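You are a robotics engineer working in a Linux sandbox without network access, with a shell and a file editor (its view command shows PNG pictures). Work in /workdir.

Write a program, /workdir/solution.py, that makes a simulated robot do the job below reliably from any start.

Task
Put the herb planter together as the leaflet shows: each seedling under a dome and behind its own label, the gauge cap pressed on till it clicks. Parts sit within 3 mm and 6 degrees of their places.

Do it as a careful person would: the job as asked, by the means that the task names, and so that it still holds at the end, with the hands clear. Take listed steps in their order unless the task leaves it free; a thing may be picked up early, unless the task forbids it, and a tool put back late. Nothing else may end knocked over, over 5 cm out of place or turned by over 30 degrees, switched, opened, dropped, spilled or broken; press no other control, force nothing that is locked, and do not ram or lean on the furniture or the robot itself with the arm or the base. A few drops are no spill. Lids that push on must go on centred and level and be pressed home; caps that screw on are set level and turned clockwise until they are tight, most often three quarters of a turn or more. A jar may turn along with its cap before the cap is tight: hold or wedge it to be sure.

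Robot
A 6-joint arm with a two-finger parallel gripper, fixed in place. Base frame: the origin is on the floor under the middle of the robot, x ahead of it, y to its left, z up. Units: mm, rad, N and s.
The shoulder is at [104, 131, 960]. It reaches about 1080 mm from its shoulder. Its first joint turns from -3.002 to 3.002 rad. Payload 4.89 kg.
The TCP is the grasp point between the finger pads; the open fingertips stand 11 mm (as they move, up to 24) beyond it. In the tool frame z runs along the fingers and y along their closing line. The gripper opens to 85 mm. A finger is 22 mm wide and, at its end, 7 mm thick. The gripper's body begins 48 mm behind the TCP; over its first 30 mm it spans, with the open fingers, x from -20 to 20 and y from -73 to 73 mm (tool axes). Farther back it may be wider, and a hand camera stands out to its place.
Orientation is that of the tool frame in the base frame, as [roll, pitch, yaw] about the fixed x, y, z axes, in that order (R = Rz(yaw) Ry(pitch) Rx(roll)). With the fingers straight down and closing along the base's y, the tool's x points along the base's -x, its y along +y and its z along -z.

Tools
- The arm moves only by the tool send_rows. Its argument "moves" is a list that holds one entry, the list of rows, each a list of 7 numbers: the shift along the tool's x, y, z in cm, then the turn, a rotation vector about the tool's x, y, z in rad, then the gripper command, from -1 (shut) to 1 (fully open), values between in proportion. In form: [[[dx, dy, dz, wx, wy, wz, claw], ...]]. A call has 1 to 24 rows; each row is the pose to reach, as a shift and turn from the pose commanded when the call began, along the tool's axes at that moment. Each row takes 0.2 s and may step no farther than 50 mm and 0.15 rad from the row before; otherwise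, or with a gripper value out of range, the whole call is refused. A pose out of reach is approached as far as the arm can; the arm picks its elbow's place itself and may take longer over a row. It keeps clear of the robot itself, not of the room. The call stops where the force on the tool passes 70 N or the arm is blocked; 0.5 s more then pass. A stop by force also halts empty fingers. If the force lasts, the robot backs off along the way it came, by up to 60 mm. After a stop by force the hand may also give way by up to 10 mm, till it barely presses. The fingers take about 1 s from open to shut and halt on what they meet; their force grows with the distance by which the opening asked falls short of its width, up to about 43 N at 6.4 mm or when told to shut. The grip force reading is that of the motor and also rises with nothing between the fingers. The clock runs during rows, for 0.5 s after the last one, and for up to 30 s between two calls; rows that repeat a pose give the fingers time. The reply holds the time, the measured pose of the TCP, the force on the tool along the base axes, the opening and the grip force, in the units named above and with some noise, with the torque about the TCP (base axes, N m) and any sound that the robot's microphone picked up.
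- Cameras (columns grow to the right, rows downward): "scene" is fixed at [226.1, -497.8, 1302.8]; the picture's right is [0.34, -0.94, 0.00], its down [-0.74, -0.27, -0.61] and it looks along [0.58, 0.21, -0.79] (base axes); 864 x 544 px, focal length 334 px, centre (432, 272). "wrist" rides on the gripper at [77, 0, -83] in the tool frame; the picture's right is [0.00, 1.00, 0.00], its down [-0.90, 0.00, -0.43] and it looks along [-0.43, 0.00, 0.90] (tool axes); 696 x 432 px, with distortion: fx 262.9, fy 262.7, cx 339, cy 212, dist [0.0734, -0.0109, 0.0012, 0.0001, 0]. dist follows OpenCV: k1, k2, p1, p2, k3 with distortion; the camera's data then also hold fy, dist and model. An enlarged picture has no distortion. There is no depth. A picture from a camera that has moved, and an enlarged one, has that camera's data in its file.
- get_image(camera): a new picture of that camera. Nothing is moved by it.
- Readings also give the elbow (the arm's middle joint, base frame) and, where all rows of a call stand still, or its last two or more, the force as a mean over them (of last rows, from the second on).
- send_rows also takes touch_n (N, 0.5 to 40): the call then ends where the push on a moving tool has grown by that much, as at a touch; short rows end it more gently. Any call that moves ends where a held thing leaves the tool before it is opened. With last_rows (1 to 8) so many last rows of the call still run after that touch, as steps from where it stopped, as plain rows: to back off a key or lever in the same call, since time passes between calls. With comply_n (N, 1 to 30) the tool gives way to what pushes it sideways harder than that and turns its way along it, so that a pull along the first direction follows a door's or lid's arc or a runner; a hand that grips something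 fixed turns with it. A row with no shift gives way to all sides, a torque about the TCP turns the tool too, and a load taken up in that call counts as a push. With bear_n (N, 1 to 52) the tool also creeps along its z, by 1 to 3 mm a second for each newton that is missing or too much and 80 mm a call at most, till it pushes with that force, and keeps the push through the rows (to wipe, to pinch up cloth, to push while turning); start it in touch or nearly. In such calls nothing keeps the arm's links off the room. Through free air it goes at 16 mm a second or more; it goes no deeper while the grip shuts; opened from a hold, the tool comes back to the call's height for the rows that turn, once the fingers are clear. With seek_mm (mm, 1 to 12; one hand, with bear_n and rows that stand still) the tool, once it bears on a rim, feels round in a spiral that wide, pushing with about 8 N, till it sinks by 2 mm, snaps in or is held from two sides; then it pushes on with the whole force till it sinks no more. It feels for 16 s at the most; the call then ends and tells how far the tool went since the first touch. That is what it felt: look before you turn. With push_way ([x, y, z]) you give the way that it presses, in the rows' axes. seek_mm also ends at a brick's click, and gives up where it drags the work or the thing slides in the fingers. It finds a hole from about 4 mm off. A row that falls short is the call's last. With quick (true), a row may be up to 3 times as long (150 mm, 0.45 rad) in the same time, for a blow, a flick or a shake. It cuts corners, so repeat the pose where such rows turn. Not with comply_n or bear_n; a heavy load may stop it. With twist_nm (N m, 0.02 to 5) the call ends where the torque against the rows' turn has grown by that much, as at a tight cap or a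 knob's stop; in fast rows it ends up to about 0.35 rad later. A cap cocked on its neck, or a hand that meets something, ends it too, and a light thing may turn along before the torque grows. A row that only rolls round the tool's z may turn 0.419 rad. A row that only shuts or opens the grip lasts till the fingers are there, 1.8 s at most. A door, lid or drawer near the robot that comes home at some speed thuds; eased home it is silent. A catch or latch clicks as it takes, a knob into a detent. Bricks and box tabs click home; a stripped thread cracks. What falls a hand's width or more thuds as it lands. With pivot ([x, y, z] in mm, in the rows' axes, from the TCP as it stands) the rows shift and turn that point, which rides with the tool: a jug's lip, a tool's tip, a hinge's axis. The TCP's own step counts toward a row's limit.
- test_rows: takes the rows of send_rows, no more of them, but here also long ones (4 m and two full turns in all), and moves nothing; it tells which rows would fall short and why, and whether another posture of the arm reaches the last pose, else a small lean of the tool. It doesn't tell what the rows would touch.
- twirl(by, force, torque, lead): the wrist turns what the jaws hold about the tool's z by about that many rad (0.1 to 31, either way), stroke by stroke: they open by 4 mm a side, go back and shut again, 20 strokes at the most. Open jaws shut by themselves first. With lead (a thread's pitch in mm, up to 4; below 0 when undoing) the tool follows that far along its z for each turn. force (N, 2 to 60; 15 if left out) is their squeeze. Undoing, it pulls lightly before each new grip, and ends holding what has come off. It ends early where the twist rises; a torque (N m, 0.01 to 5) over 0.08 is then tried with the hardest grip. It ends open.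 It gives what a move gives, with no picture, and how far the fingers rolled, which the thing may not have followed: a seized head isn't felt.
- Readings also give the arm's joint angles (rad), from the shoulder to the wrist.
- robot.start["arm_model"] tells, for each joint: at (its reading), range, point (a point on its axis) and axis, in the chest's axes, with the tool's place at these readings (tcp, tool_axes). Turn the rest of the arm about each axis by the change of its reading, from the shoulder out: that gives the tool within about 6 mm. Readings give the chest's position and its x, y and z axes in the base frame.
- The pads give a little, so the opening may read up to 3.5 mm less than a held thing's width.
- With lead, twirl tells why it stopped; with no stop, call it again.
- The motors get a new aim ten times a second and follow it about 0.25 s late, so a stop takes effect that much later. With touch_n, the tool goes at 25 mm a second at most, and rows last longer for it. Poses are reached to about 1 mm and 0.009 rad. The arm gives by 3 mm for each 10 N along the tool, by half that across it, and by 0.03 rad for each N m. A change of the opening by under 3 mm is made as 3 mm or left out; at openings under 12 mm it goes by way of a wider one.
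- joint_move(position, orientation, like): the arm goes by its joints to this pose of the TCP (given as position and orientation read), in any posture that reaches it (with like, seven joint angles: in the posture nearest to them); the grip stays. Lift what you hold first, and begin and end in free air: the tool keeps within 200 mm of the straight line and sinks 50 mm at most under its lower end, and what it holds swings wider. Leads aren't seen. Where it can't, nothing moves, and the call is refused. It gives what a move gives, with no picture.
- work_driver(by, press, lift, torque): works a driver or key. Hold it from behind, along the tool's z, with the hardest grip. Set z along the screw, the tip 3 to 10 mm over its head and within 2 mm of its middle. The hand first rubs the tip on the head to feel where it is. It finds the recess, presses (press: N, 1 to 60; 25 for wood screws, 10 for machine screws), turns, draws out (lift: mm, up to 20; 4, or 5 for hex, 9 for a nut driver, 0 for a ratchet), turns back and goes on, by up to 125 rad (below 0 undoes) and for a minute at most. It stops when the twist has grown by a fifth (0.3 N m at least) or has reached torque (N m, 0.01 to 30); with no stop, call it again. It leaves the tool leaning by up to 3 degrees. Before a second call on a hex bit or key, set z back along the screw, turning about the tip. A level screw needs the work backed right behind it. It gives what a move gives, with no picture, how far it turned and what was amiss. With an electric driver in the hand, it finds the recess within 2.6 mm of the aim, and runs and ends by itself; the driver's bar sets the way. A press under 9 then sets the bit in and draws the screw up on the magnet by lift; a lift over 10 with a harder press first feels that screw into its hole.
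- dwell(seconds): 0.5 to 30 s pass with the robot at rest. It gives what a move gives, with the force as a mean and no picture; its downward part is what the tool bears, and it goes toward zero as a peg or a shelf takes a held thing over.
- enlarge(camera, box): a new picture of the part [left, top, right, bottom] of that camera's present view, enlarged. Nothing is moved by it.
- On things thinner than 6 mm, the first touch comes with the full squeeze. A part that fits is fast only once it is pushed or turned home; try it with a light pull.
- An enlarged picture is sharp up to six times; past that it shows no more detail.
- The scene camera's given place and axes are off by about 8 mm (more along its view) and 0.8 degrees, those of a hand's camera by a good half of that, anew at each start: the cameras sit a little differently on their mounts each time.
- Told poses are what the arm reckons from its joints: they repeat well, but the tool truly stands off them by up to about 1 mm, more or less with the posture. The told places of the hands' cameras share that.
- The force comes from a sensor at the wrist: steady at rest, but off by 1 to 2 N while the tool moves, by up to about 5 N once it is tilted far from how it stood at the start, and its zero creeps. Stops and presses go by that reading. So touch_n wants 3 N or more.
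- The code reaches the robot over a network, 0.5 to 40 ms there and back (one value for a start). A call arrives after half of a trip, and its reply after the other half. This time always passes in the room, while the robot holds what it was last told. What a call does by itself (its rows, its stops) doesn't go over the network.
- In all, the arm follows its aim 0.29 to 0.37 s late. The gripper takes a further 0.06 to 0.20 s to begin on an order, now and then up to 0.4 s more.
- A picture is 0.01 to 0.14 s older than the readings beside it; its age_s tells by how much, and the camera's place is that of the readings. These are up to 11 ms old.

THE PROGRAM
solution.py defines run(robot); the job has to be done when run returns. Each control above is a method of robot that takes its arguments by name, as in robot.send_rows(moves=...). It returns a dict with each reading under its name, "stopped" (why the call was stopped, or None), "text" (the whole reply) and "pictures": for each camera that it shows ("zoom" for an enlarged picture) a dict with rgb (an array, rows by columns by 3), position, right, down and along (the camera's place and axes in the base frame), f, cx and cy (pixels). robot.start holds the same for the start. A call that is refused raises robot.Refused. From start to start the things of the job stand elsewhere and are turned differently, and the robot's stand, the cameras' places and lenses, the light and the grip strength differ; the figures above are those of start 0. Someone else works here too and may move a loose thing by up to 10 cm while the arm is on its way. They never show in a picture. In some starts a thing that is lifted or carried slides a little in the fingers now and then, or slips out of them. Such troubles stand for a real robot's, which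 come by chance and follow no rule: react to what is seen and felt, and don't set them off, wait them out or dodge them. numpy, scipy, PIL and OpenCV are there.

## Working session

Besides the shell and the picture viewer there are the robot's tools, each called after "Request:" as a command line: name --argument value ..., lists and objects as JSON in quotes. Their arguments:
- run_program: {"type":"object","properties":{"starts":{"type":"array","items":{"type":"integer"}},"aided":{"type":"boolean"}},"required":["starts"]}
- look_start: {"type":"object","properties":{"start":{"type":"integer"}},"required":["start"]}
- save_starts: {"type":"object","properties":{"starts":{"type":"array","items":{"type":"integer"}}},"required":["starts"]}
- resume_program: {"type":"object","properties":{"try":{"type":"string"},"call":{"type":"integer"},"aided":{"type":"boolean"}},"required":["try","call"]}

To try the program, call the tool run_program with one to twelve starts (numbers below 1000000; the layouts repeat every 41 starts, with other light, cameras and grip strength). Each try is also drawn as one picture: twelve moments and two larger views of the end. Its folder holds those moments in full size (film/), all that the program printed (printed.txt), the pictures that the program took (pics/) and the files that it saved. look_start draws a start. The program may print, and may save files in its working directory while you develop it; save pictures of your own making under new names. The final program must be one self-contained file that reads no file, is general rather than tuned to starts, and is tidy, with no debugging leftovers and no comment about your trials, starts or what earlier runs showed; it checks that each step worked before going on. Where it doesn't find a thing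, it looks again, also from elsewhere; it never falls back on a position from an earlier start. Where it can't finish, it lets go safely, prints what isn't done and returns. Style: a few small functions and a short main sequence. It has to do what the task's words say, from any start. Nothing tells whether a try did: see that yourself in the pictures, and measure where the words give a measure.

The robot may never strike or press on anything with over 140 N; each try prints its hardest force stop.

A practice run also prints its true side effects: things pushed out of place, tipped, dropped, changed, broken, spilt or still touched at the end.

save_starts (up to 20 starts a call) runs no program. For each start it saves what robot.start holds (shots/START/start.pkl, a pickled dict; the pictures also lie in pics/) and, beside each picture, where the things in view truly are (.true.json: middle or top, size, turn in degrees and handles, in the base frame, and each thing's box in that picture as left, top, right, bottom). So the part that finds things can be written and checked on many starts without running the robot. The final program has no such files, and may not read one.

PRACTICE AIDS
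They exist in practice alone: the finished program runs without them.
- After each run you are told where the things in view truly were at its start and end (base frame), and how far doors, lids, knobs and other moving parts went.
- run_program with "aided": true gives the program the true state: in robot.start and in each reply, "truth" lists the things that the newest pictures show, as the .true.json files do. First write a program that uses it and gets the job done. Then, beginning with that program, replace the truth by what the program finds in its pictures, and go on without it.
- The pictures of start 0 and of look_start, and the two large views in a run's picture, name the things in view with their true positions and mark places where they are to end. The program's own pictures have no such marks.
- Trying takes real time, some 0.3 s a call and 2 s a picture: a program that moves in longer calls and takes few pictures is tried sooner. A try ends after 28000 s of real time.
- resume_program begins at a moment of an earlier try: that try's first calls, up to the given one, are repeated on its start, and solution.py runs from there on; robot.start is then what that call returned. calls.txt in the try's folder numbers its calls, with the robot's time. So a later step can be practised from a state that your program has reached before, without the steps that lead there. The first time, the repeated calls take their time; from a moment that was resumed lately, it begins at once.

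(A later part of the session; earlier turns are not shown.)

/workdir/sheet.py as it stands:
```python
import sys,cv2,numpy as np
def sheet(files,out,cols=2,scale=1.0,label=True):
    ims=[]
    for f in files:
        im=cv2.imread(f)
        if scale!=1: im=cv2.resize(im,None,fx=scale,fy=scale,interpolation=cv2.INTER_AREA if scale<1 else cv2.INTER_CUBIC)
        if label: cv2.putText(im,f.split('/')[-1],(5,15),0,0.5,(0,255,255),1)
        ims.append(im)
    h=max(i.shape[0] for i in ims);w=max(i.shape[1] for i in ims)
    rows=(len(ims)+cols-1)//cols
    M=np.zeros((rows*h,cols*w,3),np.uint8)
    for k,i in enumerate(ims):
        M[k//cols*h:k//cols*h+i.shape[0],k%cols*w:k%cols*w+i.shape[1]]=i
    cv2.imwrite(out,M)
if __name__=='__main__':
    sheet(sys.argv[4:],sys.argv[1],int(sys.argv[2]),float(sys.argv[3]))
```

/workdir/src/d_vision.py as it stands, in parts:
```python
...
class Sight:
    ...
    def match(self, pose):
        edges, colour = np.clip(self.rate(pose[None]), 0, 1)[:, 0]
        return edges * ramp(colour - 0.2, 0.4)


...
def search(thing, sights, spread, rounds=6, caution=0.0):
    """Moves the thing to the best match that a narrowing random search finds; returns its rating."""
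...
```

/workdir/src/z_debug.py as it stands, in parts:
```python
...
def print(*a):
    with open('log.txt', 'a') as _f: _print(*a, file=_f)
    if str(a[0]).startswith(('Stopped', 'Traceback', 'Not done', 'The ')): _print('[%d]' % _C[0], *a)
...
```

```bash
cd /workdir && sed -n '/PLACE purple basil label/,$p' runs/073_start4/log.txt | grep -v '^  >' | cut -c1-180 | head -60; grep -h "soil" runs/073_*/log.txt | awk '{print $4}' | sort | tr '\n' ' '; grep -h "track deck.*FAIL" runs/073_*/log.txt
```

```text
PLACE purple basil label call 403 t 695.0
   examine purple basil label [ 488.7 -592.5  774. ] m0.44 -> [ 487.4 -593.7  773.7] tilt 1 m0.62 #76 20s ERR [0.4 1.3] -0.3 tilt 0
   track purple basil label [ 487.5 -594.4  749.7] -128.02 moved [-0.2 -0.4  0. ] m0.71 #77  ERR [0.2 0.9] -0.3 tilt 0
   track purple basil label [ 487.5 -594.4  749.7] -127.87 moved [ 0.  -0.1  0. ] m0.69 #78  ERR [0.2 0.8] -0.3 tilt 0
      [421] stop: row 5: the held thing left the tool; the [ 484.1 -596.7  852.7] [0.6, -0.3, 0.4] 0.0
Stopped short, as the purple basil label slipped out of the fingers.
   strays purple basil label call 446 51s [ 490. -594.  772.]/0.53 [ 489. -594.  772.]/0.52 [ 487. -620.  756.]/0.11 [ 470. -578.  798.]/0.08 [ 486. -630.  757.]/0.10 [ 451. -577. 
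   examine purple basil label [ 489.8 -594.1  771.8] m0.53 -> [ 487.5 -594.1  773.7] tilt 1 m0.63 #79 41s ERR [0.5 0.9] -0.3 tilt 0
survey 144s mount [-2.8  1.5 -8.7] [-15.5   4.5  -1.9] wb [ 99.1  99.9 101.1]
PLACE purple basil label call 454 t 795.8
   examine purple basil label [ 487.5 -594.1  773.7] m0.63 -> [ 487.6 -594.   773.8] tilt 1 m0.62 #80 37s ERR [0.6 1. ] -0.2 tilt 0
   track purple basil label [ 487.4 -594.7  749.8] -127.54 moved [-0.4 -0.4 -0. ] m0.72 #81  ERR [0.2 0.6] -0.2 tilt 0
   track purple basil label [ 487.6 -594.7  749.8] -127.42 moved [ 0.3  0.  -0. ] m0.73 #82  ERR [0.4 0.6] -0.2 tilt 0
   tilt 10 roll 1.03 w 2.8 f 20.4
  INSERT call 471
   hold foot(tool)  [-1.  -0.1  1.2] turn [-0.1  0.4 -0.4] m0.67 w 2.8 #83  ERR [-0.6  0.4] -2.1 tilt 0
   track deck [ 632.5 -391.2  798. ] -135.06 moved [0.1 0.2 0. ] m0.69 #84  ERR [0.5 0.8] 0.0 tilt 0
   in at [ 0.5  0.3 -2.6] seat [ 629.  -342.4  804. ] [1.1, 0.1, 1.7]
   track purple basil label [ 629.8 -341.9  804. ] -134.85 moved [0.8 0.6 0. ] m0.74 #85  ERR [-0.2  1.1] 0.0 tilt 0
PLACE chive label call 481 t 845.1
   examine chive label [ 441.5 -651.7  774. ] m0.43 -> [ 440.9 -652.7  772.9] tilt 1 m0.61 #86 18s ERR [0.9 0.3] -1.1 tilt 0
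   track chive label [ 441.2 -653.2  748.9] -127.73 moved [-0.  -0.4  0. ] m0.66 #87  ERR [ 0.9 -0.1] -1.1 tilt 0
   track chive label [ 441.1 -652.7  748.9] -127.83 moved [-0.1  0.6 -0. ] m0.63 #88  ERR [0.8 0.5] -1.1 tilt 0
   tilt 10 roll 0.95 w 2.8 f 20.0
  INSERT call 498
      [500] stop: row 6: the held thing left the tool; the [ 528.1 -485.8  972.4] [0.6, 0.2, 0.0] 0.0
      [500] heard: thud
   TROUBLE the chive label slipped out of the fingers
Stopped short, as the chive label slipped out of the fingers.
   strays chive label call 525 50s [ 499. -517.  742.]/0.60 [ 498. -515.  749.]/0.36 [ 510. -479.  845.]/0.05 [ 425. -499.  835.]/0.00 [ 467. -525.  806.]/0.00 [ 452. -527.  841.]/
   examine chive label [ 498.6 -516.7  742.4] m0.60 -> [ 498.7 -516.8  741.9] tilt 91 m0.70 #89 39s ERR [0.7 1.2] 2.3 tilt 90
survey 128s mount [-2.8  1.5 -8.7] [-15.5   4.5  -1.9] wb [ 99.1  99.9 101.1]
PLACE chive label call 533 t 947.6
   examine chive label [ 498.7 -516.8  741.9] m0.70 -> [ 498.7 -516.8  741.8] tilt 91 m0.69 #90 22s ERR [0.7 1.2] 2.0 tilt 90
  TURN ABOUT chive label
   track chive label [ 474.5 -514.4  742. ] 83.28 moved [-0.3 -0.4  0. ] m0.75 #91  ERR [0.4 0.8] 2.0 tilt 90
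   track chive label [ 474.  -514.3  742. ] 83.25 moved [-0.6  0.1  0. ] m0.73 #92  ERR [-0.2  0.9] 2.0 tilt 90
   tilt 130 roll 2.03 w 12.0 f 25.0
   examine chive label [ 729.4 -121.4  740.7] m0.73 -> [ 728.6 -120.3  741.9] tilt 90 m0.63 #93 16s ERR [-0.4  0.7] 2.0 tilt 90
   track chive label [ 745.6 -137.2  742. ] -133.68 moved [-0.3 -0.3  0. ] m0.68 #94  ERR [-0.8  0.4] 2.0 tilt 90
   track chive label [ 745.5 -137.1  742. ] -133.86 moved [-0.1  0.1  0. ] m0.68 #95  ERR [-0.8  0.5] 2.0 tilt 90
   tilt -50 roll -2.73 w 46.0 f 24.4
  INSERT call 577
   hold foot(tool)  [0.8 0.4 1. ] turn [-0.2 -0.2 -0.1] m0.68 w 46.0 #96  ERR [ 1.3 -0.3] -1.0 tilt 0
   track deck [ 632.4 -391.2  798. ] -134.84 moved [-0.1  0.   0. ] m0.52 #97  ERR [0.4 0.8] 0.0 tilt 0
   in at [ 0.1 -0.3 -0.8] seat [ 577.9 -393.5  804. ] [-0.8, -0.1, 3.9]
   track chive label [ 576.8 -393.1  804. ] 44.91 moved [-1.1  0.4  0. ] m0.51 #98  ERR [-0.2  0.9] 0.0 tilt 0
INSPECT call 588
   GAUGE [ 0.7  0.2 -1. ] tilt 0.8 m0.62 ERR [0.5 0.5] 0.0 tilt 1 | tube ERR [0.8 2. ] 0.0 tilt 1 call 596
    left dome [ 0.4  0.4 -0.1] tilt 0.6 0.51 ERR [0.1 1.9] -0.1 tilt 0
    middle dome [ 0.3  0.1 -0.2] tilt 0.2 0.53 ERR [0.2 1.7] -0.2 tilt 0
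    right dome [ 0.3  0.6 -0.2] tilt 1.0 0.54 ERR [0.7 1.3] -0.2 tilt 0
    basil label [ 0.6  0.  -0.6] tilt 0.6 0.55 ERR [-0.6  1.5] -0.6 tilt 0
    purple basil label [-0.8  0.1 -0.2] tilt 0.9 0.58 ERR [0.5 1.6] -0.2 tilt 0
    chive label [ 0.6 -0.1 -0.7] tilt 1.4 0.57 ERR [0.5 0.9] -0.7 tilt 0
The planter is put together.
0.84 0.94 0.97 0.99 0.99 0.99 0.99 0.99 0.99 1.00 1.00 1.00 1.00 1.00 1.00 1.00 1.00 1.00 1.00 1.00 1.00 1.00 1.00 1.00 1.00 1.00 1.00 1.00 1.00 1.00 1.00 1.00 1.00    track deck [ 623.6 -185.   740. ] -134.05 moved [0. 0. 0.] m0.08 #3 FAIL ERR [-36.4 -52. ] 0.0 tilt 0
   track deck [ 599.4 -209.3  740. ] -130.71 moved [0. 0. 0.] m0.17 #3 FAIL ERR [-61.6 -71.3] 0.0 tilt 0
```

```bash
cd /workdir && python sheet.py tmp/s.png 3 0.55 runs/073_start172/d080_*.jpg runs/073_start172/d078_*.jpg runs/073_start183/d095_*.jpg runs/073_start183/d098_*.jpg runs/073_start183/d102_*.jpg runs/069_start150/d080_*.jpg; cat > tmp/yel.py <<'E'
import re,glob,cv2,numpy as np,os,pickle
rows=[]
for f in sorted(glob.glob('runs/05[3-5]*/log.txt')+glob.glob('runs/06[39]*/log.txt')+glob.glob('runs/073*/log.txt')):
    d=os.path.dirname(f); wb=np.ones(3)
    for l in open(f):
        m=re.search(r'wb \[(.*?)\]',l)
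        if m: wb=np.array(m.group(1).split(),float)/100
        m=re.match(r'   track chive label .* m(\S+) #(\d+) (FAIL)? ERR \[(.*?)\] \S+ tilt (\d+)',l)
        if m and np.linalg.norm(np.array(m.group(4).split(),float))<4:
            p=f'{d}/d{int(m.group(2)):03d}_chive_label.jpg'
            im=cv2.imread(p)[...,::-1].astype(np.float32)
            dots=(im[...,0]>170)&(im[...,2]>170)&(im[...,1]<110)
            pts=np.argwhere(dots)[:,::-1].astype(np.int32)
            if len(pts)<20: continue
            mask=cv2.erode(cv2.fillConvexPoly(np.zeros(dots.shape,np.uint8),cv2.convexHull(pts),1),np.ones((9,9),np.uint8))>0
            mask&=cv2.dilate(dots.astype(np.uint8),np.ones((5,5),np.uint8))==0
            hsv=cv2.cvtColor(np.float32(im*wb/255),cv2.COLOR_RGB2HSV)[mask]
            y=hsv[(abs(hsv[:,0]-50)<18)&(hsv[:,1]>0.25)]
            if len(y)>20: rows.append((float(m.group(1)),p,len(y)/len(hsv),np.median(y,axis=0)))
rows.sort(key=lambda r:r[0])
np.set_printoptions(precision=2,suppress=True)
for r in rows[:14]: print(r[0],r[1],'%.2f'%r[2],r[3])
print(np.percentile([r[3] for r in rows],[0,5,50,95,100],axis=0),len(rows))
E
python tmp/yel.py
```

```text
0.03 runs/073_start183/d102_chive_label.jpg 0.31 [60.2   0.29  1.  ]
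0.14 runs/073_start172/d080_chive_label.jpg 0.88 [58.08  0.46  0.97]
0.17 runs/073_start183/d095_chive_label.jpg 0.96 [59.52  0.4   1.  ]
0.37 runs/069_start150/d080_chive_label.jpg 0.78 [54.13  0.43  0.93]
0.4 runs/073_start183/d098_chive_label.jpg 0.96 [59.58  0.44  1.  ]
0.43 runs/063_start1/d114_chive_label.jpg 0.97 [53.77  0.45  0.92]
0.46 runs/069_start134/d080_chive_label.jpg 0.95 [51.56  0.46  0.98]
0.47 runs/063_start62/d076_chive_label.jpg 0.98 [52.18  0.48  1.02]
0.47 runs/063_start62/d080_chive_label.jpg 0.99 [52.52  0.45  0.87]
0.48 runs/069_start150/d076_chive_label.jpg 0.97 [56.48  0.44  0.96]
0.5 runs/054_start52/d080_chive_label.jpg 0.97 [49.92  0.54  0.92]
0.51 runs/073_start4/d098_chive_label.jpg 0.93 [45.17  0.76  0.61]
0.53 runs/054_start61/d083_chive_label.jpg 0.93 [52.6   0.54  0.93]
0.54 runs/053_start59/d080_chive_label.jpg 0.86 [59.01  0.41  1.  ]
[[39.23  0.29  0.53]
 [46.73  0.45  0.69]
 [51.48  0.59  0.88]
 [58.62  0.72  1.  ]
 [61.09  0.78  1.03]] 188
```

View /workdir/tmp/s.png

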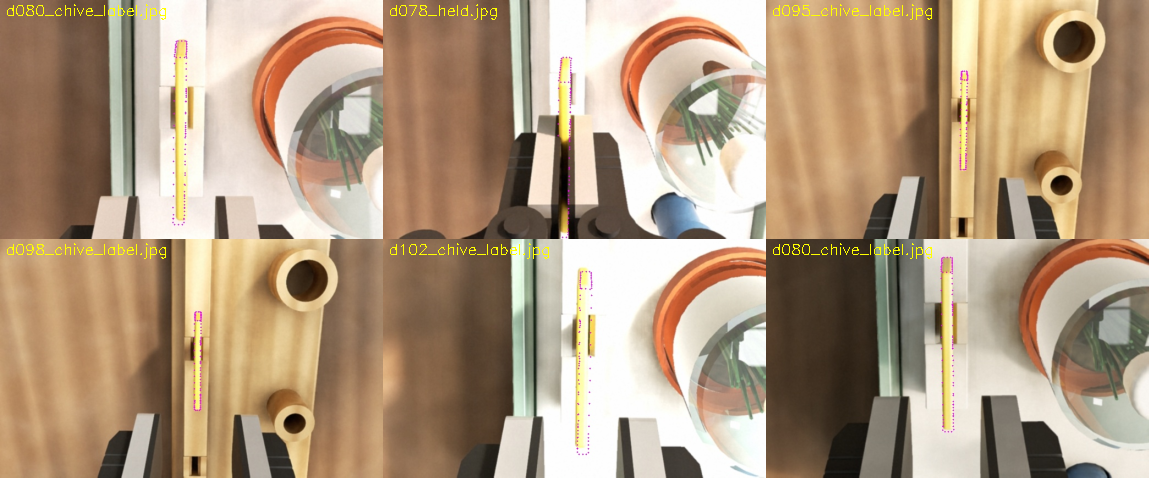

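```bash
cd /workdir && python - <<'E'
import cv2,numpy as np,glob
ramp=lambda e,s:np.clip(.5+e/s,0,1)
def col(hsv,hue,spread,palest,richest,darkest,lightest):
    h,s,v=np.moveaxis(hsv,2,0)
    return (ramp(1-abs((h-hue+180)%360-180)/spread,.6)*ramp((s+.002)/palest-1,.45)*ramp(1-s/richest,.8)*ramp(v/darkest-1,.8)*ramp(1-v/lightest,.6))
fs=['runs/073_start183/d095_chive_label.jpg','runs/073_start183/d102_chive_label.jpg']
z=sorted(glob.glob('runs/073_start183/pics/*zoom*.png')); print(len(z),z[:22])
fs+=z[7:9]+z[12:14]
rows=[]
for f in fs:
    im=cv2.resize(cv2.imread(f),(696,432)); hsv=cv2.cvtColor(np.float32(cv2.GaussianBlur(im,(0,0),.8)[...,::-1]/255),cv2.COLOR_RGB2HSV)
    a=col(hsv,48,10.5,.52,9,.2,9); b=col(hsv,60,7,.3,9,.7,9)
    rows.append(np.hstack([im,np.uint8(np.dstack([0*a,b,a])*255)]))
cv2.imwrite('tmp/s.png',cv2.resize(np.hstack([np.vstack(rows[:3]),np.vstack(rows[3:])]),None,fx=.55,fy=.55,interpolation=cv2.INTER_AREA))
E
```

```text
234 ['runs/073_start183/pics/003_zoom.png', 'runs/073_start183/pics/006_zoom.png', 'runs/073_start183/pics/008_zoom.png', 'runs/073_start183/pics/011_zoom.png', 'runs/073_start183/pics/013_zoom.png', 'runs/073_start183/pics/017_zoom.png', 'runs/073_start183/pics/020_zoom.png', 'runs/073_start183/pics/022_zoom.png', 'runs/073_start183/pics/025_zoom.png', 'runs/073_start183/pics/027_zoom.png', 'runs/073_start183/pics/029_zoom.png', 'runs/073_start183/pics/032_zoom.png', 'runs/073_start183/pics/034_zoom.png', 'runs/073_start183/pics/036_zoom.png', 'runs/073_start183/pics/039_zoom.png', 'runs/073_start183/pics/041_zoom.png', 'runs/073_start183/pics/043_zoom.png', 'runs/073_start183/pics/046_zoom.png', 'runs/073_start183/pics/048_zoom.png', 'runs/073_start183/pics/050_zoom.png', 'runs/073_start183/pics/053_zoom.png', 'runs/073_start183/pics/055_zoom.png']
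```

View /workdir/tmp/s.png

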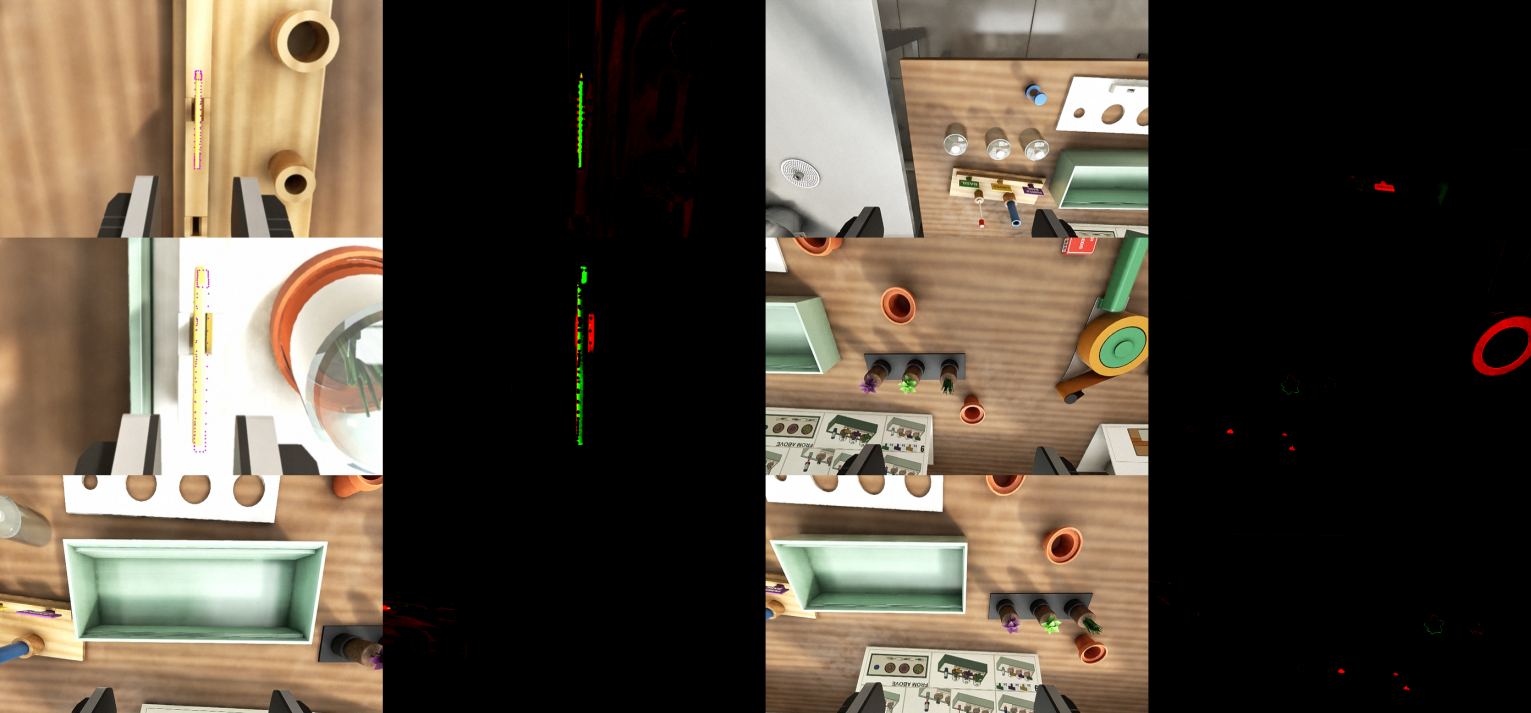

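```bash
cd /workdir && wc -l src/*.py && cat src/d_vision.py
```

```text
   73 src/a_geometry.py
  277 src/b_shapes.py
  106 src/c_arm.py
   56 src/collect.py
  345 src/d_vision.py
  135 src/e_plan.py
  269 src/f_bench.py
  384 src/g_job.py
  170 src/z_debug.py
 1815 total


# ---------------------------------------------------------------- vision

# For each colour: its hue, how far the hue may stray, and the ranges of saturation and brightness.
COLOURS = {"sage": (145, 50, 0.05, 0.7, 0.1, 9), "clay": (13, 10, 0.5, 9, 0.05, 9), "red": (2, 13, 0.45, 9, 0.2, 9),
           "blue": (214, 22, 0.22, 9, 0.05, 9), "green": (105, 35, 0.3, 9, 0.15, 9), "leaf": (100, 30, 0.3, 9, 0.33, 9),
           "blade": (110, 40, 0.3, 9, 0.04, 0.3), "purple": (300, 40, 0.22, 9, 0.08, 9),
           "yellow": (48, 10.5, 0.52, 9, 0.2, 9), "white": (0, 360, 0.001, 0.14, 0.55, 9),
           "paper": (0, 360, 0.001, 0.24, 0.36, 9), "soil": (0, 360, 0.001, 9, 0.001, 0.36)}


def ramp(excess, softness):
    return np.clip(0.5 + excess / softness, 0, 1)


def camera_pose(picture):
    return np.vstack([np.column_stack([picture[key] for key in ("right", "down", "along", "position")]), (0, 0, 0, 1)])


class View:
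    """An enlarged picture, with maps of its edge directions and colours."""

    def __init__(self, picture, mount, balance, blockers):
        self.told = camera_pose(picture)
        self.pose, self.blockers = self.told @ mount, blockers
        self.focal, self.centre = picture["f"], np.array([picture["cx"], picture["cy"]]) - 0.5
        self.image = cv2.GaussianBlur(picture["rgb"].astype(np.float32), (0, 0), 0.8)
        self.hsv = cv2.cvtColor(np.float32(self.image * balance / 255), cv2.COLOR_RGB2HSV)
        self.colours = {}
        log = np.log(cv2.GaussianBlur(self.image, (0, 0), 0.8) + 25)
        slope = cv2.Sobel(log, -1, 1, 0, scale=1 / 8) + 1j * cv2.Sobel(log, -1, 0, 1, scale=1 / 8)
        twice = (slope**2).sum(axis=2)
        self.edges = twice / (np.abs(twice) + 0.003)
        self.edges = self.edges * 0.6 + 0.4 * (blurred(self.edges.real, 2) + 1j * blurred(self.edges.imag, 2))

    def colour(self, name):
        """How well each pixel has that colour, from 0 to 1."""
        if name not in self.colours:
            hue, spread, palest, richest, darkest, lightest = COLOURS[name]
            h, s, v = np.moveaxis(self.hsv, 2, 0)
            self.colours[name] = (ramp(1 - abs((h - hue + 180) % 360 - 180) / spread, 0.6)
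                                  * ramp((s + 0.002) / palest - 1, 0.45) * ramp(1 - s / richest, 0.8)
                                  * ramp(v / darkest - 1, 0.8) * ramp(1 - v / lightest, 0.6))
        return self.colours[name]

    def pixels(self, points):
        local = (points - self.pose[:3, 3]) @ self.pose[:3, :3]
        return local[..., :2] / np.maximum(local[..., 2:], 1) * self.focal + self.centre

    def point(self, pixel, height):
        ray = self.pose[:3, :3] @ np.append((pixel - self.centre) / self.focal, 1)
        return self.pose[:3, 3] + ray * (height - self.pose[2, 3]) / ray[2]

    def holds(self, pixels, margin=0):
        return ((pixels > margin) & (pixels < np.array(self.image.shape[1::-1]) - 1 - margin)).all(axis=-1)

    def read(self, layer, pixels):
        inside = self.holds(pixels)
        columns, rows = np.moveaxis(np.round(pixels * inside[..., None]).astype(int), -1, 0)
        return (layer[rows, columns].T * inside.T).T


def blurred(layer, sigma):
    return cv2.GaussianBlur(np.ascontiguousarray(layer, np.float32), (0, 0), sigma)


def visible(points, eye, things):
    """Which points have nothing between them and the eye."""
    seen = np.ones(len(points), bool)
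    for thing in things:
        if norm(np.cross(thing.middle - eye, unit(points - eye)), axis=1).min(initial=1e9) > thing.shape.size + 5:
            continue
        back = inv(thing.pose)
        starts = apply(back, points)
        rays = apply(back, eye) - starts + 1e-6
        for solid in (solid for solid in thing.shape.solids if solid.colour != "clear"):
            crossings = np.sort([(solid.low - starts) / rays, (solid.high - starts) / rays], axis=0)
            enter, leave = crossings[0].max(axis=1).clip(0), crossings[1].min(axis=1).clip(None, 0.8)
            hit = np.nonzero(seen & (enter < leave))[0]
            inside = starts[hit] + np.linspace(enter[hit], leave[hit], 24)[..., None] * rays[hit]
            seen[hit] = solid.distance(inside).min(axis=0) > -0.15
    return seen


class Sight:
    """The edges and coloured points of a thing that a view should show, in the thing's frame."""

    def __init__(self, thing, view, others):
        shape, eye = thing.shape, view.pose[:3, 3]
        others = [other for other in view.blockers + others if other is not thing]
        self.view, self.colour, self.cover = view, view.colour(shape.colour), shape.cover
        whole = [thing, Thing(shape.holder, thing.pose)] if thing.in_holder else [thing]
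        edges = np.vstack([edge for piece in whole for edge in piece.shape.edges]
                          + [edge for solid in shape.solids for edge in solid.outline(apply(inv(thing.pose), eye))])
        points, paint = apply(thing.pose, edges[:, 0]), apply(thing.pose, shape.paint)
        facing = visible(points, eye, whole) & (points[:, 2] > TABLE - 3)
        painted = visible(paint, eye, whole) & (thing.distance(paint + unit(eye - paint)) > 0.25)
        self.edges = edges[facing & visible(points, eye, others)]
        self.paint = shape.paint[painted & visible(paint, eye, others)]
        self.shown = min(view.holds(view.pixels(apply(thing.pose, seen))).sum() / max(there.sum(), 1)
                         for seen, there in ((self.edges[:, 0], facing), (self.paint, painted)))

    def rate(self, poses):
        """For each pose, how well the edges and the colour match the picture, each up to 1."""
        def pixels(points):
            return self.view.pixels(points @ poses[:, :3, :3].transpose(0, 2, 1) + poses[:, None, :3, 3])

        def mean(values, at):
            return values.sum(axis=1) / np.maximum(self.view.holds(at).sum(axis=1), 0.6 * at.shape[1] + 4)

        at, paint = pixels(self.edges[:, 0]), pixels(self.paint)
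        way = unit(pixels(self.edges.sum(axis=1)) - at) @ (1, -1j)
        edges = mean(-(self.view.read(self.view.edges, at) * way**2).real, at)
        return edges, np.minimum(mean(self.view.read(self.colour, paint), paint) / self.cover, 1)

    def match(self, pose):
        edges, colour = np.clip(self.rate(pose[None]), 0, 1)[:, 0]
        return edges * ramp(colour - 0.2, 0.4)


def pooled(ratings, sights):
    """The mean over several sights, each counting by how much of the thing it shows."""
    return np.average(ratings, axis=0, weights=[sight.shown + 0.05 for sight in sights])


def varied(thing, changes):
    """The thing's pose, shifted and turned about its middle by each row of changes."""
    poses = np.tile(np.eye(4), (len(changes), 1, 1))
    poses[:, :3, :3] = Rotation.from_rotvec(changes[:, 3:]).as_matrix()
    poses[:, :3, 3] = changes[:, :3] + thing.middle - poses[:, :3, :3] @ thing.middle
    return poses @ thing.pose


def search(thing, sights, spread, rounds=6, caution=0.0):
    """Moves the thing to the best match that a narrowing random search finds; returns its rating."""
    noise = np.random.default_rng(0).normal
    best = np.zeros((1, len(spread)))
    for shrink in 0.55 ** np.arange(rounds):
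        tries = np.vstack([best, np.repeat(best, 240 // len(best), axis=0) + shrink * noise(size=(240, len(spread)))])
        edges, colour = pooled([sight.rate(varied(thing, tries @ spread)) for sight in sights], sights)
        ratings = edges + np.minimum(colour, 0.4) + 0.15 * colour - caution * norm(tries, axis=1)
        best = tries[np.argsort(-ratings)[:12]]
    thing.pose = varied(thing, best[:1] @ spread)[0]
    return ratings.max()


def edge_offsets(thing, sight, reach):
    """Finds each edge within reach (mm) in the picture.

    Returns the points, the ways across their edges, and the offsets found that way, all in mm.
    """
    view = sight.view
    points = apply(thing.pose, sight.edges[:, 0])
    rays = points - view.pose[:3, 3]
    across = unit(np.cross(rays, sight.edges[:, 1] @ thing.pose[:3, :3].T))
    at = view.pixels(points)
    normal = unit(view.pixels(points + sight.edges[:, 1] @ thing.pose[:3, :3].T) - at)[:, ::-1] * (1, -1)
    scale = ((view.pixels(points + across) - at) * normal).sum(axis=1)
    window = max(2.5, reach * np.median(abs(scale)))
    steps = np.arange(-window - 1, window + 1.01, 0.5)
    track = at[:, None] + steps[:, None] * normal[:, None]
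    sideways = normal[:, None, ::-1] * (2, -2)
    profile = sum(cv2.remap(view.image, (track + k * sideways).astype(np.float32), None, cv2.INTER_LINEAR)
                  for k in (-1, 0, 1))
    slope = norm(profile[:, 2:] - profile[:, :-2], axis=2)
    peak = (slope * np.exp(-0.5 * (steps[1:-1] / window) ** 2)).argmax(axis=1).clip(1, slope.shape[1] - 2)
    before, top, after = (slope[np.arange(len(peak)), peak + k] for k in (-1, 0, 1))
    found = (top > np.maximum(before, after)) & (top > 6) & view.holds(at, window + 4)
    offsets = steps[peak + 1] + 0.25 * (before - after) / np.minimum(before - 2 * top + after, -1e-6)
    return points[found], across[found], offsets[found] / scale[found]


def refine(things, views, others, spread, mount_spread=np.zeros((6, 6)), reaches=(2.5, 1.5, 1, 0.6, 0.6)):
    """Fits the things' poses, and the camera's mount as far as it may vary, to the edges in the views."""
    spreads = block_diag(*[spread] * len(things), mount_spread)
    strayed = np.zeros(len(spreads))
    for reach in reaches:
        slopes, offsets = [np.zeros((0, len(spreads)))], [np.zeros(0)]
        for (k, thing), view in product(enumerate(things), views):
            sight = Sight(thing, view, others)
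            if len(sight.edges):
                points, across, offset = edge_offsets(thing, sight, reach)
                slope = np.zeros((len(points), spreads.shape[1]))
                slope[:, 6 * k:6 * k + 6] = np.hstack([across, np.cross(points - thing.middle, across)])
                slope[:, -6:] = -np.hstack([across @ view.pose[:3, :3],
                                            np.cross(points - view.pose[:3, 3], across) @ view.pose[:3, :3]])
                slopes.append(slope @ spreads.T)
                offsets.append(offset)
        slopes, offsets, step = np.vstack(slopes), np.hstack(offsets), np.zeros(len(spreads))
        for _ in range(5):
            weighted = slopes.T / ((0.3 * reach) ** 2 + (offsets - slopes @ step) ** 2) / 8
            step = np.linalg.solve(weighted @ slopes + np.eye(len(step)), weighted @ offsets - strayed)
        strayed += step
        *changes, mount_change = (step @ spreads).reshape(-1, 6)
        for thing, change in zip(things, changes):
            thing.pose = varied(thing, change[None])[0]
        for view in views:
            view.pose = view.pose @ frame(mount_change[:3], mount_change[3:])
    for thing in things:
        sights = [Sight(thing, view, others) for view in views]
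        thing.match = pooled([sight.match(thing.pose) for sight in sights], sights)


def refit(thing, views, others, spread, rounds=4, caution=0.0):
    """Fits a thing to the views, starting from where it is thought to be; returns its match."""
    search(thing, [Sight(thing, view, others) for view in views], spread, rounds, caution)
    refine([thing], views, others, spread)
    return thing.match


def on_level(thing, shift, turn=None):
    """The spread of poses of a thing that may have slid and turned on its level."""
    turn = 0 if thing.shape.round and thing.upright else turn or shift / thing.shape.size / 2
    return np.diag([shift, shift, 0, 0, 0, turn])


def tumbled(thing):
    """The spread of poses of a thing that may lean on others."""
    return np.diag([2 + 0.05 * thing.shape.size] * 3 + [min(0.12, 10 / thing.shape.size)] * 3)


def headings(shape, rest):
    """The resting pose turned every way that looks different, with the middle of its colour at the origin."""
    count = 1 if shape.round and abs(rest[2, 2]) > 0.8 else 24
    return [spin(2 * np.pi * k / count) @ shifted(rest, -apply(rest, shape.paint).mean(axis=0)) for k in range(count)]


def guesses(shape, view, rest):
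    """Poses at which the shape's colour forms a patch like the shape's own, the likeliest first."""
    centre, poses = apply(rest, shape.paint).mean(axis=0), headings(shape, rest)
    middle = view.point(np.array(view.image.shape[1::-1]) / 2, centre[2])
    patches = np.array([view.pixels(middle + apply(pose, shape.paint)) - view.pixels(middle) for pose in poses])
    shrink = max(1, np.percentile(norm(patches, axis=2), 95) / 12)
    layer = cv2.resize(view.colour(shape.colour), None, fx=1 / shrink, fy=1 / shrink, interpolation=cv2.INTER_AREA)
    responses = []
    for patch in patches / shrink:
        kernel = np.histogram2d(*patch.T[::-1], bins=np.arange(-30.5, 31), density=True)[0]
        kernel = blurred(kernel, 1) - blurred(kernel, min(6, 1.3 * patch.std()))
        responses.append(cv2.filter2D(layer, -1, kernel, borderType=cv2.BORDER_CONSTANT))
    responses = np.array(responses)
    peaks = responses == maximum_filter(responses, (5, 9, 9), mode="wrap")
    peaks &= responses > max(0.04, responses.max() / 3)
    return [shifted(poses[k], view.point((np.array([column, row]) + 0.5) * shrink, centre[2]))
            for k, row, column in np.argwhere(peaks)[np.argsort(-responses[peaks])]]


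def detect(shape, view, others, rests):
    """The things of that shape that the view shows in one of the resting poses."""
    found = []
    for rest in rests:
        spread = on_level(Thing(shape, rest), 2 + 0.06 * shape.size, 0.12)
        things = [Thing(shape, pose) for pose in guesses(shape, view, rest)]
        for thing in [t for t in things if all(other.distance(t.middle) > 8 for other in others)][:12]:
            if search(thing, [Sight(thing, view, others)], spread) > 0.5:
                refine([thing], [view], others, spread)
                found.append(thing)
    return distinct(found)


def distinct(things, enough=0.12):
    """The things, best match first, without those that stand in the place of a better one."""
    kept = []
    for thing in sorted(things, key=lambda t: -t.match):
        if thing.match > enough and all(norm((thing.middle - k.middle)[:2]) > 0.6 * k.shape.size for k in kept):
            kept.append(thing)
    return kept


def unclaimed(view, things, margin):
    """A mask of the picture without the things and a margin (pixels) around them."""
    free = np.ones(view.image.shape[:2], np.float32)
    for thing in things:
        outline = cv2.convexHull(view.pixels(apply(thing.pose, thing.shape.hull)).clip(-5e3, 5e3).astype(np.int32))
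        cv2.polylines(cv2.fillConvexPoly(free, outline, 0), [outline], True, 0, int(2 * margin) + 1)
    return free


def stray_colour(shape, views, others, grid, near):
    """The spots in the grid where the views agree on the shape's colour and no known thing explains it.

    Spots count for more the closer they are to `near`.
    """
    known = [t for t in others if t.shape not in (TROUGH, DECK, TRAY, BOARD) or t.shape.colour == shape.colour]
    votes, count, spots = np.zeros(len(grid)), np.full(len(grid), 2.0), []
    for view in views:
        scale, at = view.focal / (view.pose[2, 3] - TABLE), view.pixels(grid)
        free = unclaimed(view, known, 5 * scale)
        layer, sigma = view.colour(shape.colour) * free, 0.5 * shape.paint.std(axis=0).max() * scale
        votes += view.read(blurred(layer, sigma) - blurred(layer, 3 * sigma), at)
        count += view.read(free, at)
    scores = votes / count * (votes > 0.02 * count) / (250**2 + norm((grid - near)[:, :2], axis=1) ** 2)
    while len(spots) < 6 and scores.max() > 0:
        around = norm((grid - grid[scores.argmax()]) * (1, 1, 0.6), axis=1) < shape.size
        spots.append(grid[around & (scores > 0.7 * scores.max())].mean(axis=0))
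        scores[around] = 0
    return spots


def credibility(thing, sights, others):
    """1 for a thing that is in plain sight and rests on something; less if it is hidden, floating or sunk."""
    points = apply(thing.pose, thing.shape.hull)
    height = points[:, 2].min() - TABLE
    gap = min([height] + [other.distance(points).min() for other in others])
    return min(1, 2 * np.mean([sight.shown for sight in sights])) * ramp(16 - max(gap, -3 * height), 20)


def fit_anyhow(shape, spot, views, others, known=()):
    """The thing, standing, lying or leaning, that best matches the views and has its colour at the spot."""
    def promise(thing):
        sights = [Sight(thing, view, others) for view in views]
        return search(thing, sights, tumbled(thing), rounds=3) * (1 + credibility(thing, sights, others))

    def best_fit(poses):
        things = [Thing(shape, pose) for pose in poses]
        for thing in things:
            for scale in 1, 0.5:
                refit(thing, views, others, scale * tumbled(thing))
            thing.match *= credibility(thing, [Sight(thing, view, others) for view in views], others)
        return max(things, key=lambda thing: thing.match)

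    rough = [Thing(shape, shifted(pose, spot))
             for rest in (*shape.rests, *shape.falls) for pose in headings(shape, rest)]
    best = best_fit([*(thing.pose for thing in sorted(rough, key=promise)[-5:]), *known])
    if shape is DECK:
        best = best_fit(best.pose @ frame(holes * POT_PITCH * X) for holes in (-1, 0, 1))
    return best


def fit_mount(views, sightings):
    """How the camera truly sits on the hand, from where one thing seems to lie in several views."""
    thing = Thing(sightings[0].shape, sightings[0].pose)
    points = thing.shape.skin
    pixels = [view.pixels(apply(seen.pose, points)) for view, seen in zip(views, sightings)]

    def errors(x):
        thing.pose = frame((x[6], x[7], TABLE), x[8] * Z)
        for view in views:
            view.pose = view.told @ frame(x[:3], x[3:6])
        return np.hstack([(view.pixels(apply(thing.pose, points)) - at).ravel() for view, at in zip(views, pixels)])

    guess = [*np.zeros(6), *thing.pose[:2, 3], heading(thing.pose[:3, 0])]
    errors(least_squares(errors, guess, x_scale="jac").x)
    refine([thing], views, [], np.diag([3, 3, 0.3, 0.002, 0.002, 0.03]), np.diag([3, 3, 3, 0.01, 0.01, 0.01]))
    return inv(views[0].told) @ views[0].pose, thing
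```

```bash
cd /workdir && cat src/f_bench.py
```

```text
# ---------------------------------------------------------------- the robot at its table

class Bench:
    """The robot, what it knows to be on the table, and what it holds."""

    def __init__(self, robot):
        self.robot, self.arm = robot, Arm(robot)
        self.camera = robot.start["pictures"]["wrist"]
        self.lens = inv(self.arm.pose) @ camera_pose(self.camera)
        self.mount, self.balance, self.calibrated = np.eye(4), np.ones(3), False
        self.planter, self.fixtures, self.loose, self.tried = {}, {}, [], []
        self.held = self.grip = self.grasp = self.origin = None
        self.upset, self.mishap = False, BASE
        self.angles = cycle(np.array([(0, 20), (25, 10), (-25, 28)]) * DEG)

    @property
    def things(self):
        return [*self.planter.values(), *self.fixtures.values(), *self.loose]

    def look(self, points, margin):
        """An enlarged picture of the hand camera that shows the points."""
        camera = self.camera
        local = apply(inv(self.arm.pose @ self.lens), points)
        depth = np.maximum(local[:, 2:], 30)
        squared = ((local[:, :2] / depth) ** 2).sum(axis=1, keepdims=True).clip(0, 2)
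        bent = 1 + camera["dist"][0] * squared + camera["dist"][1] * squared**2
        pixels = local[:, :2] / depth * bent * camera["f"] + (camera["cx"], camera["cy"])
        pad, size = margin * camera["f"] / depth.mean(), np.array(camera["rgb"].shape[1::-1])
        box = [*np.clip(pixels.min(axis=0) - pad, 0, size - 40), *np.clip(pixels.max(axis=0) + pad, 40, size)]
        picture = self.robot.enlarge(camera="wrist", box=[float(side) for side in box])["pictures"]["zoom"]
        blockers = [Thing(hand(self.arm.width), self.arm.pose)]
        if self.held:
            self.held.pose = self.arm.pose @ inv(self.grasp)
            blockers.append(self.held)
        return View(picture, self.mount, self.balance, blockers)

    def look_at(self, thing, margin=10):
        return self.look(apply(thing.pose, thing.shape.skin), margin)

    def vantage(self, target, *way):
        """The nearest pose for such a view that is clear of all things, or None."""
        return next((tool for tool in viewpoints(target, *way)
                     if gaps(tool, hand(85).hull, self.things, TABLE + 110).min() > 20), None)

    def look_from(self, target, reach, distance, side, slant, turn=0):
        """A picture of a place from that side, taken from farther off if things are in the way."""
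        tool = self.vantage(target, distance, side, slant, turn)
        if tool is None:
            raise Trouble("a place cannot be looked at")
        self.travel(tool)
        field = rectangle(-reach, reach, -1.5 * reach, 1.5 * reach, 0)[:, 0]
        return self.look(target + apply(spin(side + turn), field), 0)

    def look_around(self, target, reach, others=()):
        """Four close views of a place, from the sides on which the other things hide the least of it."""
        front, options, views = heading(-self.planter["trough"].pose[:3, 1]), [], []
        for aside, slant in np.array([(0, 0), (-55, 30), (0, 42), (55, 30), (120, 30), (180, 25), (-120, 30)]) * DEG:
            way = 280, front + aside, slant, -aside
            if (tool := self.vantage(target, *way)) is not None:
                seen = visible(target + ring(0, 30)[:, 0], (tool @ self.lens)[:3, 3], others).mean()
                options.append((-round(4 * seen), len(options), way))
        for *_, way in sorted(options):
            with suppress(Trouble):
                if len(views) < 4:
                    views.append(self.look_from(target, reach, *way))
        if not views:
            raise Trouble("a place cannot be looked at")
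        return views

    def travel(self, goal):
        """Takes the hand, and what it holds, to the goal without touching anything."""
        points = hand(max(self.arm.width, self.arm.opening)).hull
        if self.held:
            points = np.vstack([points, apply(inv(self.grasp), self.held.shape.hull)])
        for corner in route(self.arm.aim, goal, points, self.things, TABLE + (30 if self.held else 110)):
            if abs(corner - self.arm.aim).max() > 0.5 or norm(turn_of(inv(corner) @ self.arm.aim)) > 0.01:
                self.move(corner)

    def reaches(self, goal, step=40, **options):
        """Moves straight toward the goal and tells whether it got there; Trouble if the held part is lost."""
        for _ in range(3):
            arrived = self.arm.move(goal, step, **options)
            if self.held and not self.grip.holds(self.arm.reading):
                name, self.held = self.held.shape.name, None
                raise Trouble(f"the {name} slipped out of the fingers")
            if "left the tool" not in str(self.arm.reading["stopped"]):
                break
        return arrived

    def move(self, goal, step=40, **options):
        if not self.reaches(goal, step, **options):
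            raise Trouble(f"the arm did not get through ({self.arm.reading['stopped']})")

    def rise(self, height):
        self.move(raised(self.arm.aim, self.arm.aim[2, 3] + height), step=12)

    def track(self, thing, view, shift, enough=0.25):
        """Refits a thing that should be about where it was; Trouble if it is not there."""
        known = thing.pose
        if refit(thing, [view], self.things, on_level(thing, shift), caution=0.04) < enough:
            thing.pose = known
            raise Trouble(f"the {thing.shape.name} is not where it was")


def find_anywhere(bench, shape):
    """Looks round the robot until a large thing shows."""
    for bearing in np.array([-30, 0, -60, 30, 60, -90, 90]) * DEG:
        target = BASE * (1, 1, 0) + TABLE * Z + 630 * spin(bearing)[:3, 0]
        found = detect(shape, bench.look_from(target, 300, 520, bearing + np.pi, 0), [], shape.rests)
        if found and found[0].match > 0.4:
            return found[0]
    raise Trouble(f"the {shape.name} was not found")


def calibrate(bench):
    """Finds how the camera sits on the hand, and what it shows as white, by looking at the deck from several sides."""
    deck = find_anywhere(bench, DECK)
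    side = heading(BASE - deck.middle)
    views = [bench.look_from(deck.middle, 150, distance, side, slant * DEG, turn * DEG)
             for distance, slant, turn in ((330, 0, 0), (300, 12, 80), (240, 30, 0), (300, 12, -80), (250, -12, 0))]
    for _ in range(3):
        sightings = [Thing(DECK, deck.pose) for _ in views]
        for seen, view in zip(sightings, views):
            search(seen, [Sight(seen, view, [])], np.diag([10, 10, 10, 0, 0, 0.02]), rounds=7)
            refine([seen], [view], [], np.diag([5, 5, 5, 0.01, 0.01, 0.02]))
        mount, deck = fit_mount(views, sightings)
    if min(Sight(deck, view, []).match(deck.pose) for view in views) < 0.5:
        raise Trouble("the camera could not be calibrated")
    patches = [view.pixels(apply(deck.pose, Sight(deck, view, []).paint)) for view in views]
    samples = [view.read(view.image, patch)[view.holds(patch)] for view, patch in zip(views, patches)]
    white = np.median(np.vstack(samples), axis=0)
    bench.mount, bench.balance, bench.calibrated = mount, white.mean() / white, True


def find_trough(bench):
    """Finds the trough and measures it from above. Its front is the side toward the robot."""
    trough = find_anywhere(bench, TROUGH)
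    trough.pose = facing(trough.pose, trough.middle - BASE)
    bench.track(trough, bench.look_from(trough.middle, 150, 300, heading(-trough.pose[:3, 1]), 0), 4, 0.4)
    bench.planter["trough"] = trough


def showing(thing, views, others):
    return [view for view in views if Sight(thing, view, others).shown > 0.6]


def find_all(shape, views, others, rests):
    """The things of that shape, in one of the resting poses, on which the views agree; best first."""
    found = distinct([thing for view in views for thing in detect(shape, view, others, rests) if thing.match > 0.25])
    for thing in found:
        seen = showing(thing, views, others)
        if seen:
            refit(thing, seen, others, on_level(thing, 3, 0.05))
        thing.match *= min(1, 0.4 + 0.3 * len(seen))
    return [thing for thing in distinct(found) if thing.match > 0.25]


def find_strays(bench, shape, views):
    """What might be things of that shape, wherever and however they have fallen."""
    grid = apply(bench.planter["trough"].pose, np.mgrid[-620:580:6, -330:430:6, 2:130:6].reshape(3, -1).T)
    found = []
    for spot in stray_colour(shape, views, bench.things, grid, bench.mishap):
        nearest = sorted((view for view in views if view.holds(view.pixels(spot), 20)),
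                         key=lambda view: norm(view.pose[:3, 3] - spot))
        if nearest:
            found.append(fit_anyhow(shape, spot, nearest[:4], bench.things))
    return found


def examine(bench, part, seat=None):
    """Looks closely at a part that may have fallen or been knocked, and returns its match."""
    others = [thing for thing in bench.things if thing is not part]
    views = bench.look_around(part.middle, part.shape.size + 45, others)
    found = fit_anyhow(part.shape, apply(part.pose, part.shape.paint).mean(axis=0), views, others, [part.pose])
    if seat is not None:
        seated = Thing(part.shape, seat)
        if refit(seated, views, others, on_level(seated, 1), caution=0.04) > max(0.2, found.match - 0.06):
            found = seated
    sunk = max(0, TABLE - apply(found.pose, part.shape.hull)[:, 2].min())
    part.pose, part.match = shifted(found.pose, sunk * Z), found.match
    return part.match


def find_leaflet(trough, views):
    """The leaflet that stands somewhere behind the trough and faces it, as a list of one or none."""
    leaflets = [Thing(LEAFLET, trough.pose @ frame((x, y, -TABLE)) @ LEAFLET.rests[0])
                for x, y in product(range(-225, 226, 75), range(130, 300, 50))]
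    for leaflet in leaflets:
        seen = [view for view in views if Sight(leaflet, view, []).shown > 0.3] or views
        search(leaflet, [Sight(leaflet, view, []) for view in seen], on_level(leaflet, 25, 0.12), rounds=7)
        refine([leaflet], seen, [], on_level(leaflet, 10, 0.05), reaches=(6, 3, 1.5))
    return [leaflet for leaflet in distinct(leaflets)[:1] if leaflet.match > 0.4]


def find_stands(bench):
    """The tray and the board, where all three of their seedlings or labels still stand in them."""
    for stand, shapes in (TRAY, SEEDLINGS), (BOARD, LABELS):
        places = np.array([thing.pose[:2, 3] for thing in bench.loose if thing.shape in shapes and thing.in_holder])
        if len(places) == 3:
            along = np.linalg.svd(places - places.mean(axis=0))[2][0]
            pose = frame((*places.mean(axis=0), TABLE), heading(along) * Z)
            yield Thing(stand, facing(pose, bench.planter["trough"].pose[:3, 1]))


def still_there(thing, views, others):
    enough, seen = max(0.25, 0.6 * thing.match), showing(thing, views, others)
    return seen and refit(thing, seen, others, on_level(thing, 2), caution=0.04) > enough


def look_over(bench):
    """Views that cover the whole table, from another angle each time."""
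    trough, (aside, slant), views = bench.planter["trough"].pose, next(bench.angles), []
    spots = [(x, y, 30) for row, y in enumerate((-150, 30, 210)) for x in (380, 120, -140, -400)[::(-1) ** row]]
    for spot in apply(trough, np.array(spots)):
        with suppress(Trouble):
            views.append(bench.look_from(spot, 180, 410, heading(-trough[:3, 1]) + aside, slant, -aside))
    if not views:
        raise Trouble("the table cannot be looked at")
    return views


def tries(bench, thing):
    """How often the robot has reached for the thing in vain."""
    return sum(other.shape is thing.shape and norm(other.middle - thing.middle) < 20 for other in bench.tried)


def promise(bench, thing):
    """How likely a find is to be a wanted part, and not something like it at the far end of the table."""
    remoteness = max(0, norm(thing.middle - bench.planter["trough"].middle) - 550)
    return thing.match - 0.1 * tries(bench, thing) - remoteness / 500


def candidates(bench, shape, count, views):
    """What may be the missing things of that shape. After an upset, the likeliest are looked at closely."""
    found = find_all(shape, views, bench.things, shape.rests)
    if not bench.upset:
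        return found
    found, examined = distinct(found + find_strays(bench, shape, views), 0.08), []
    for thing in sorted(found, key=lambda thing: -promise(bench, thing))[:count + 3]:
        if sum(other.match > 0.4 for other in examined) < count:
            with suppress(Trouble):
                examine(bench, thing)
                examined.append(thing)
    return examined


def survey(bench, wanted):
    """Finds the planter, the leaflet and the parts that are still wanted, looking again while any is missing."""
    def apart(thing):
        return all(other.distance(thing.middle) > 5 and norm(other.middle - thing.middle) > 20 for other in bench.loose)

    for enough in 0.24, 0.19, 0.14:
        views = look_over(bench)
        if LEAFLET not in bench.fixtures:
            bench.fixtures.update((LEAFLET, leaflet) for leaflet in find_leaflet(bench.planter["trough"], views))
        bench.loose = [thing for thing in bench.loose
                       if not tries(bench, thing) and still_there(thing, views, bench.things)]
        missing = Counter(wanted) - Counter(thing.shape for thing in bench.loose)
        found = [thing for shape, count in missing.items() for thing in candidates(bench, shape, count, views)]
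        for thing in sorted(found, key=lambda thing: -promise(bench, thing)):
            if missing[thing.shape] and thing.match > enough and apart(thing):
                bench.loose.append(thing)
                missing[thing.shape] -= 1
        bench.fixtures.update((stand.shape, stand) for stand in find_stands(bench))
        if LEAFLET in bench.fixtures and not any(missing.values()):
            return
        bench.upset |= any(missing.values())
```

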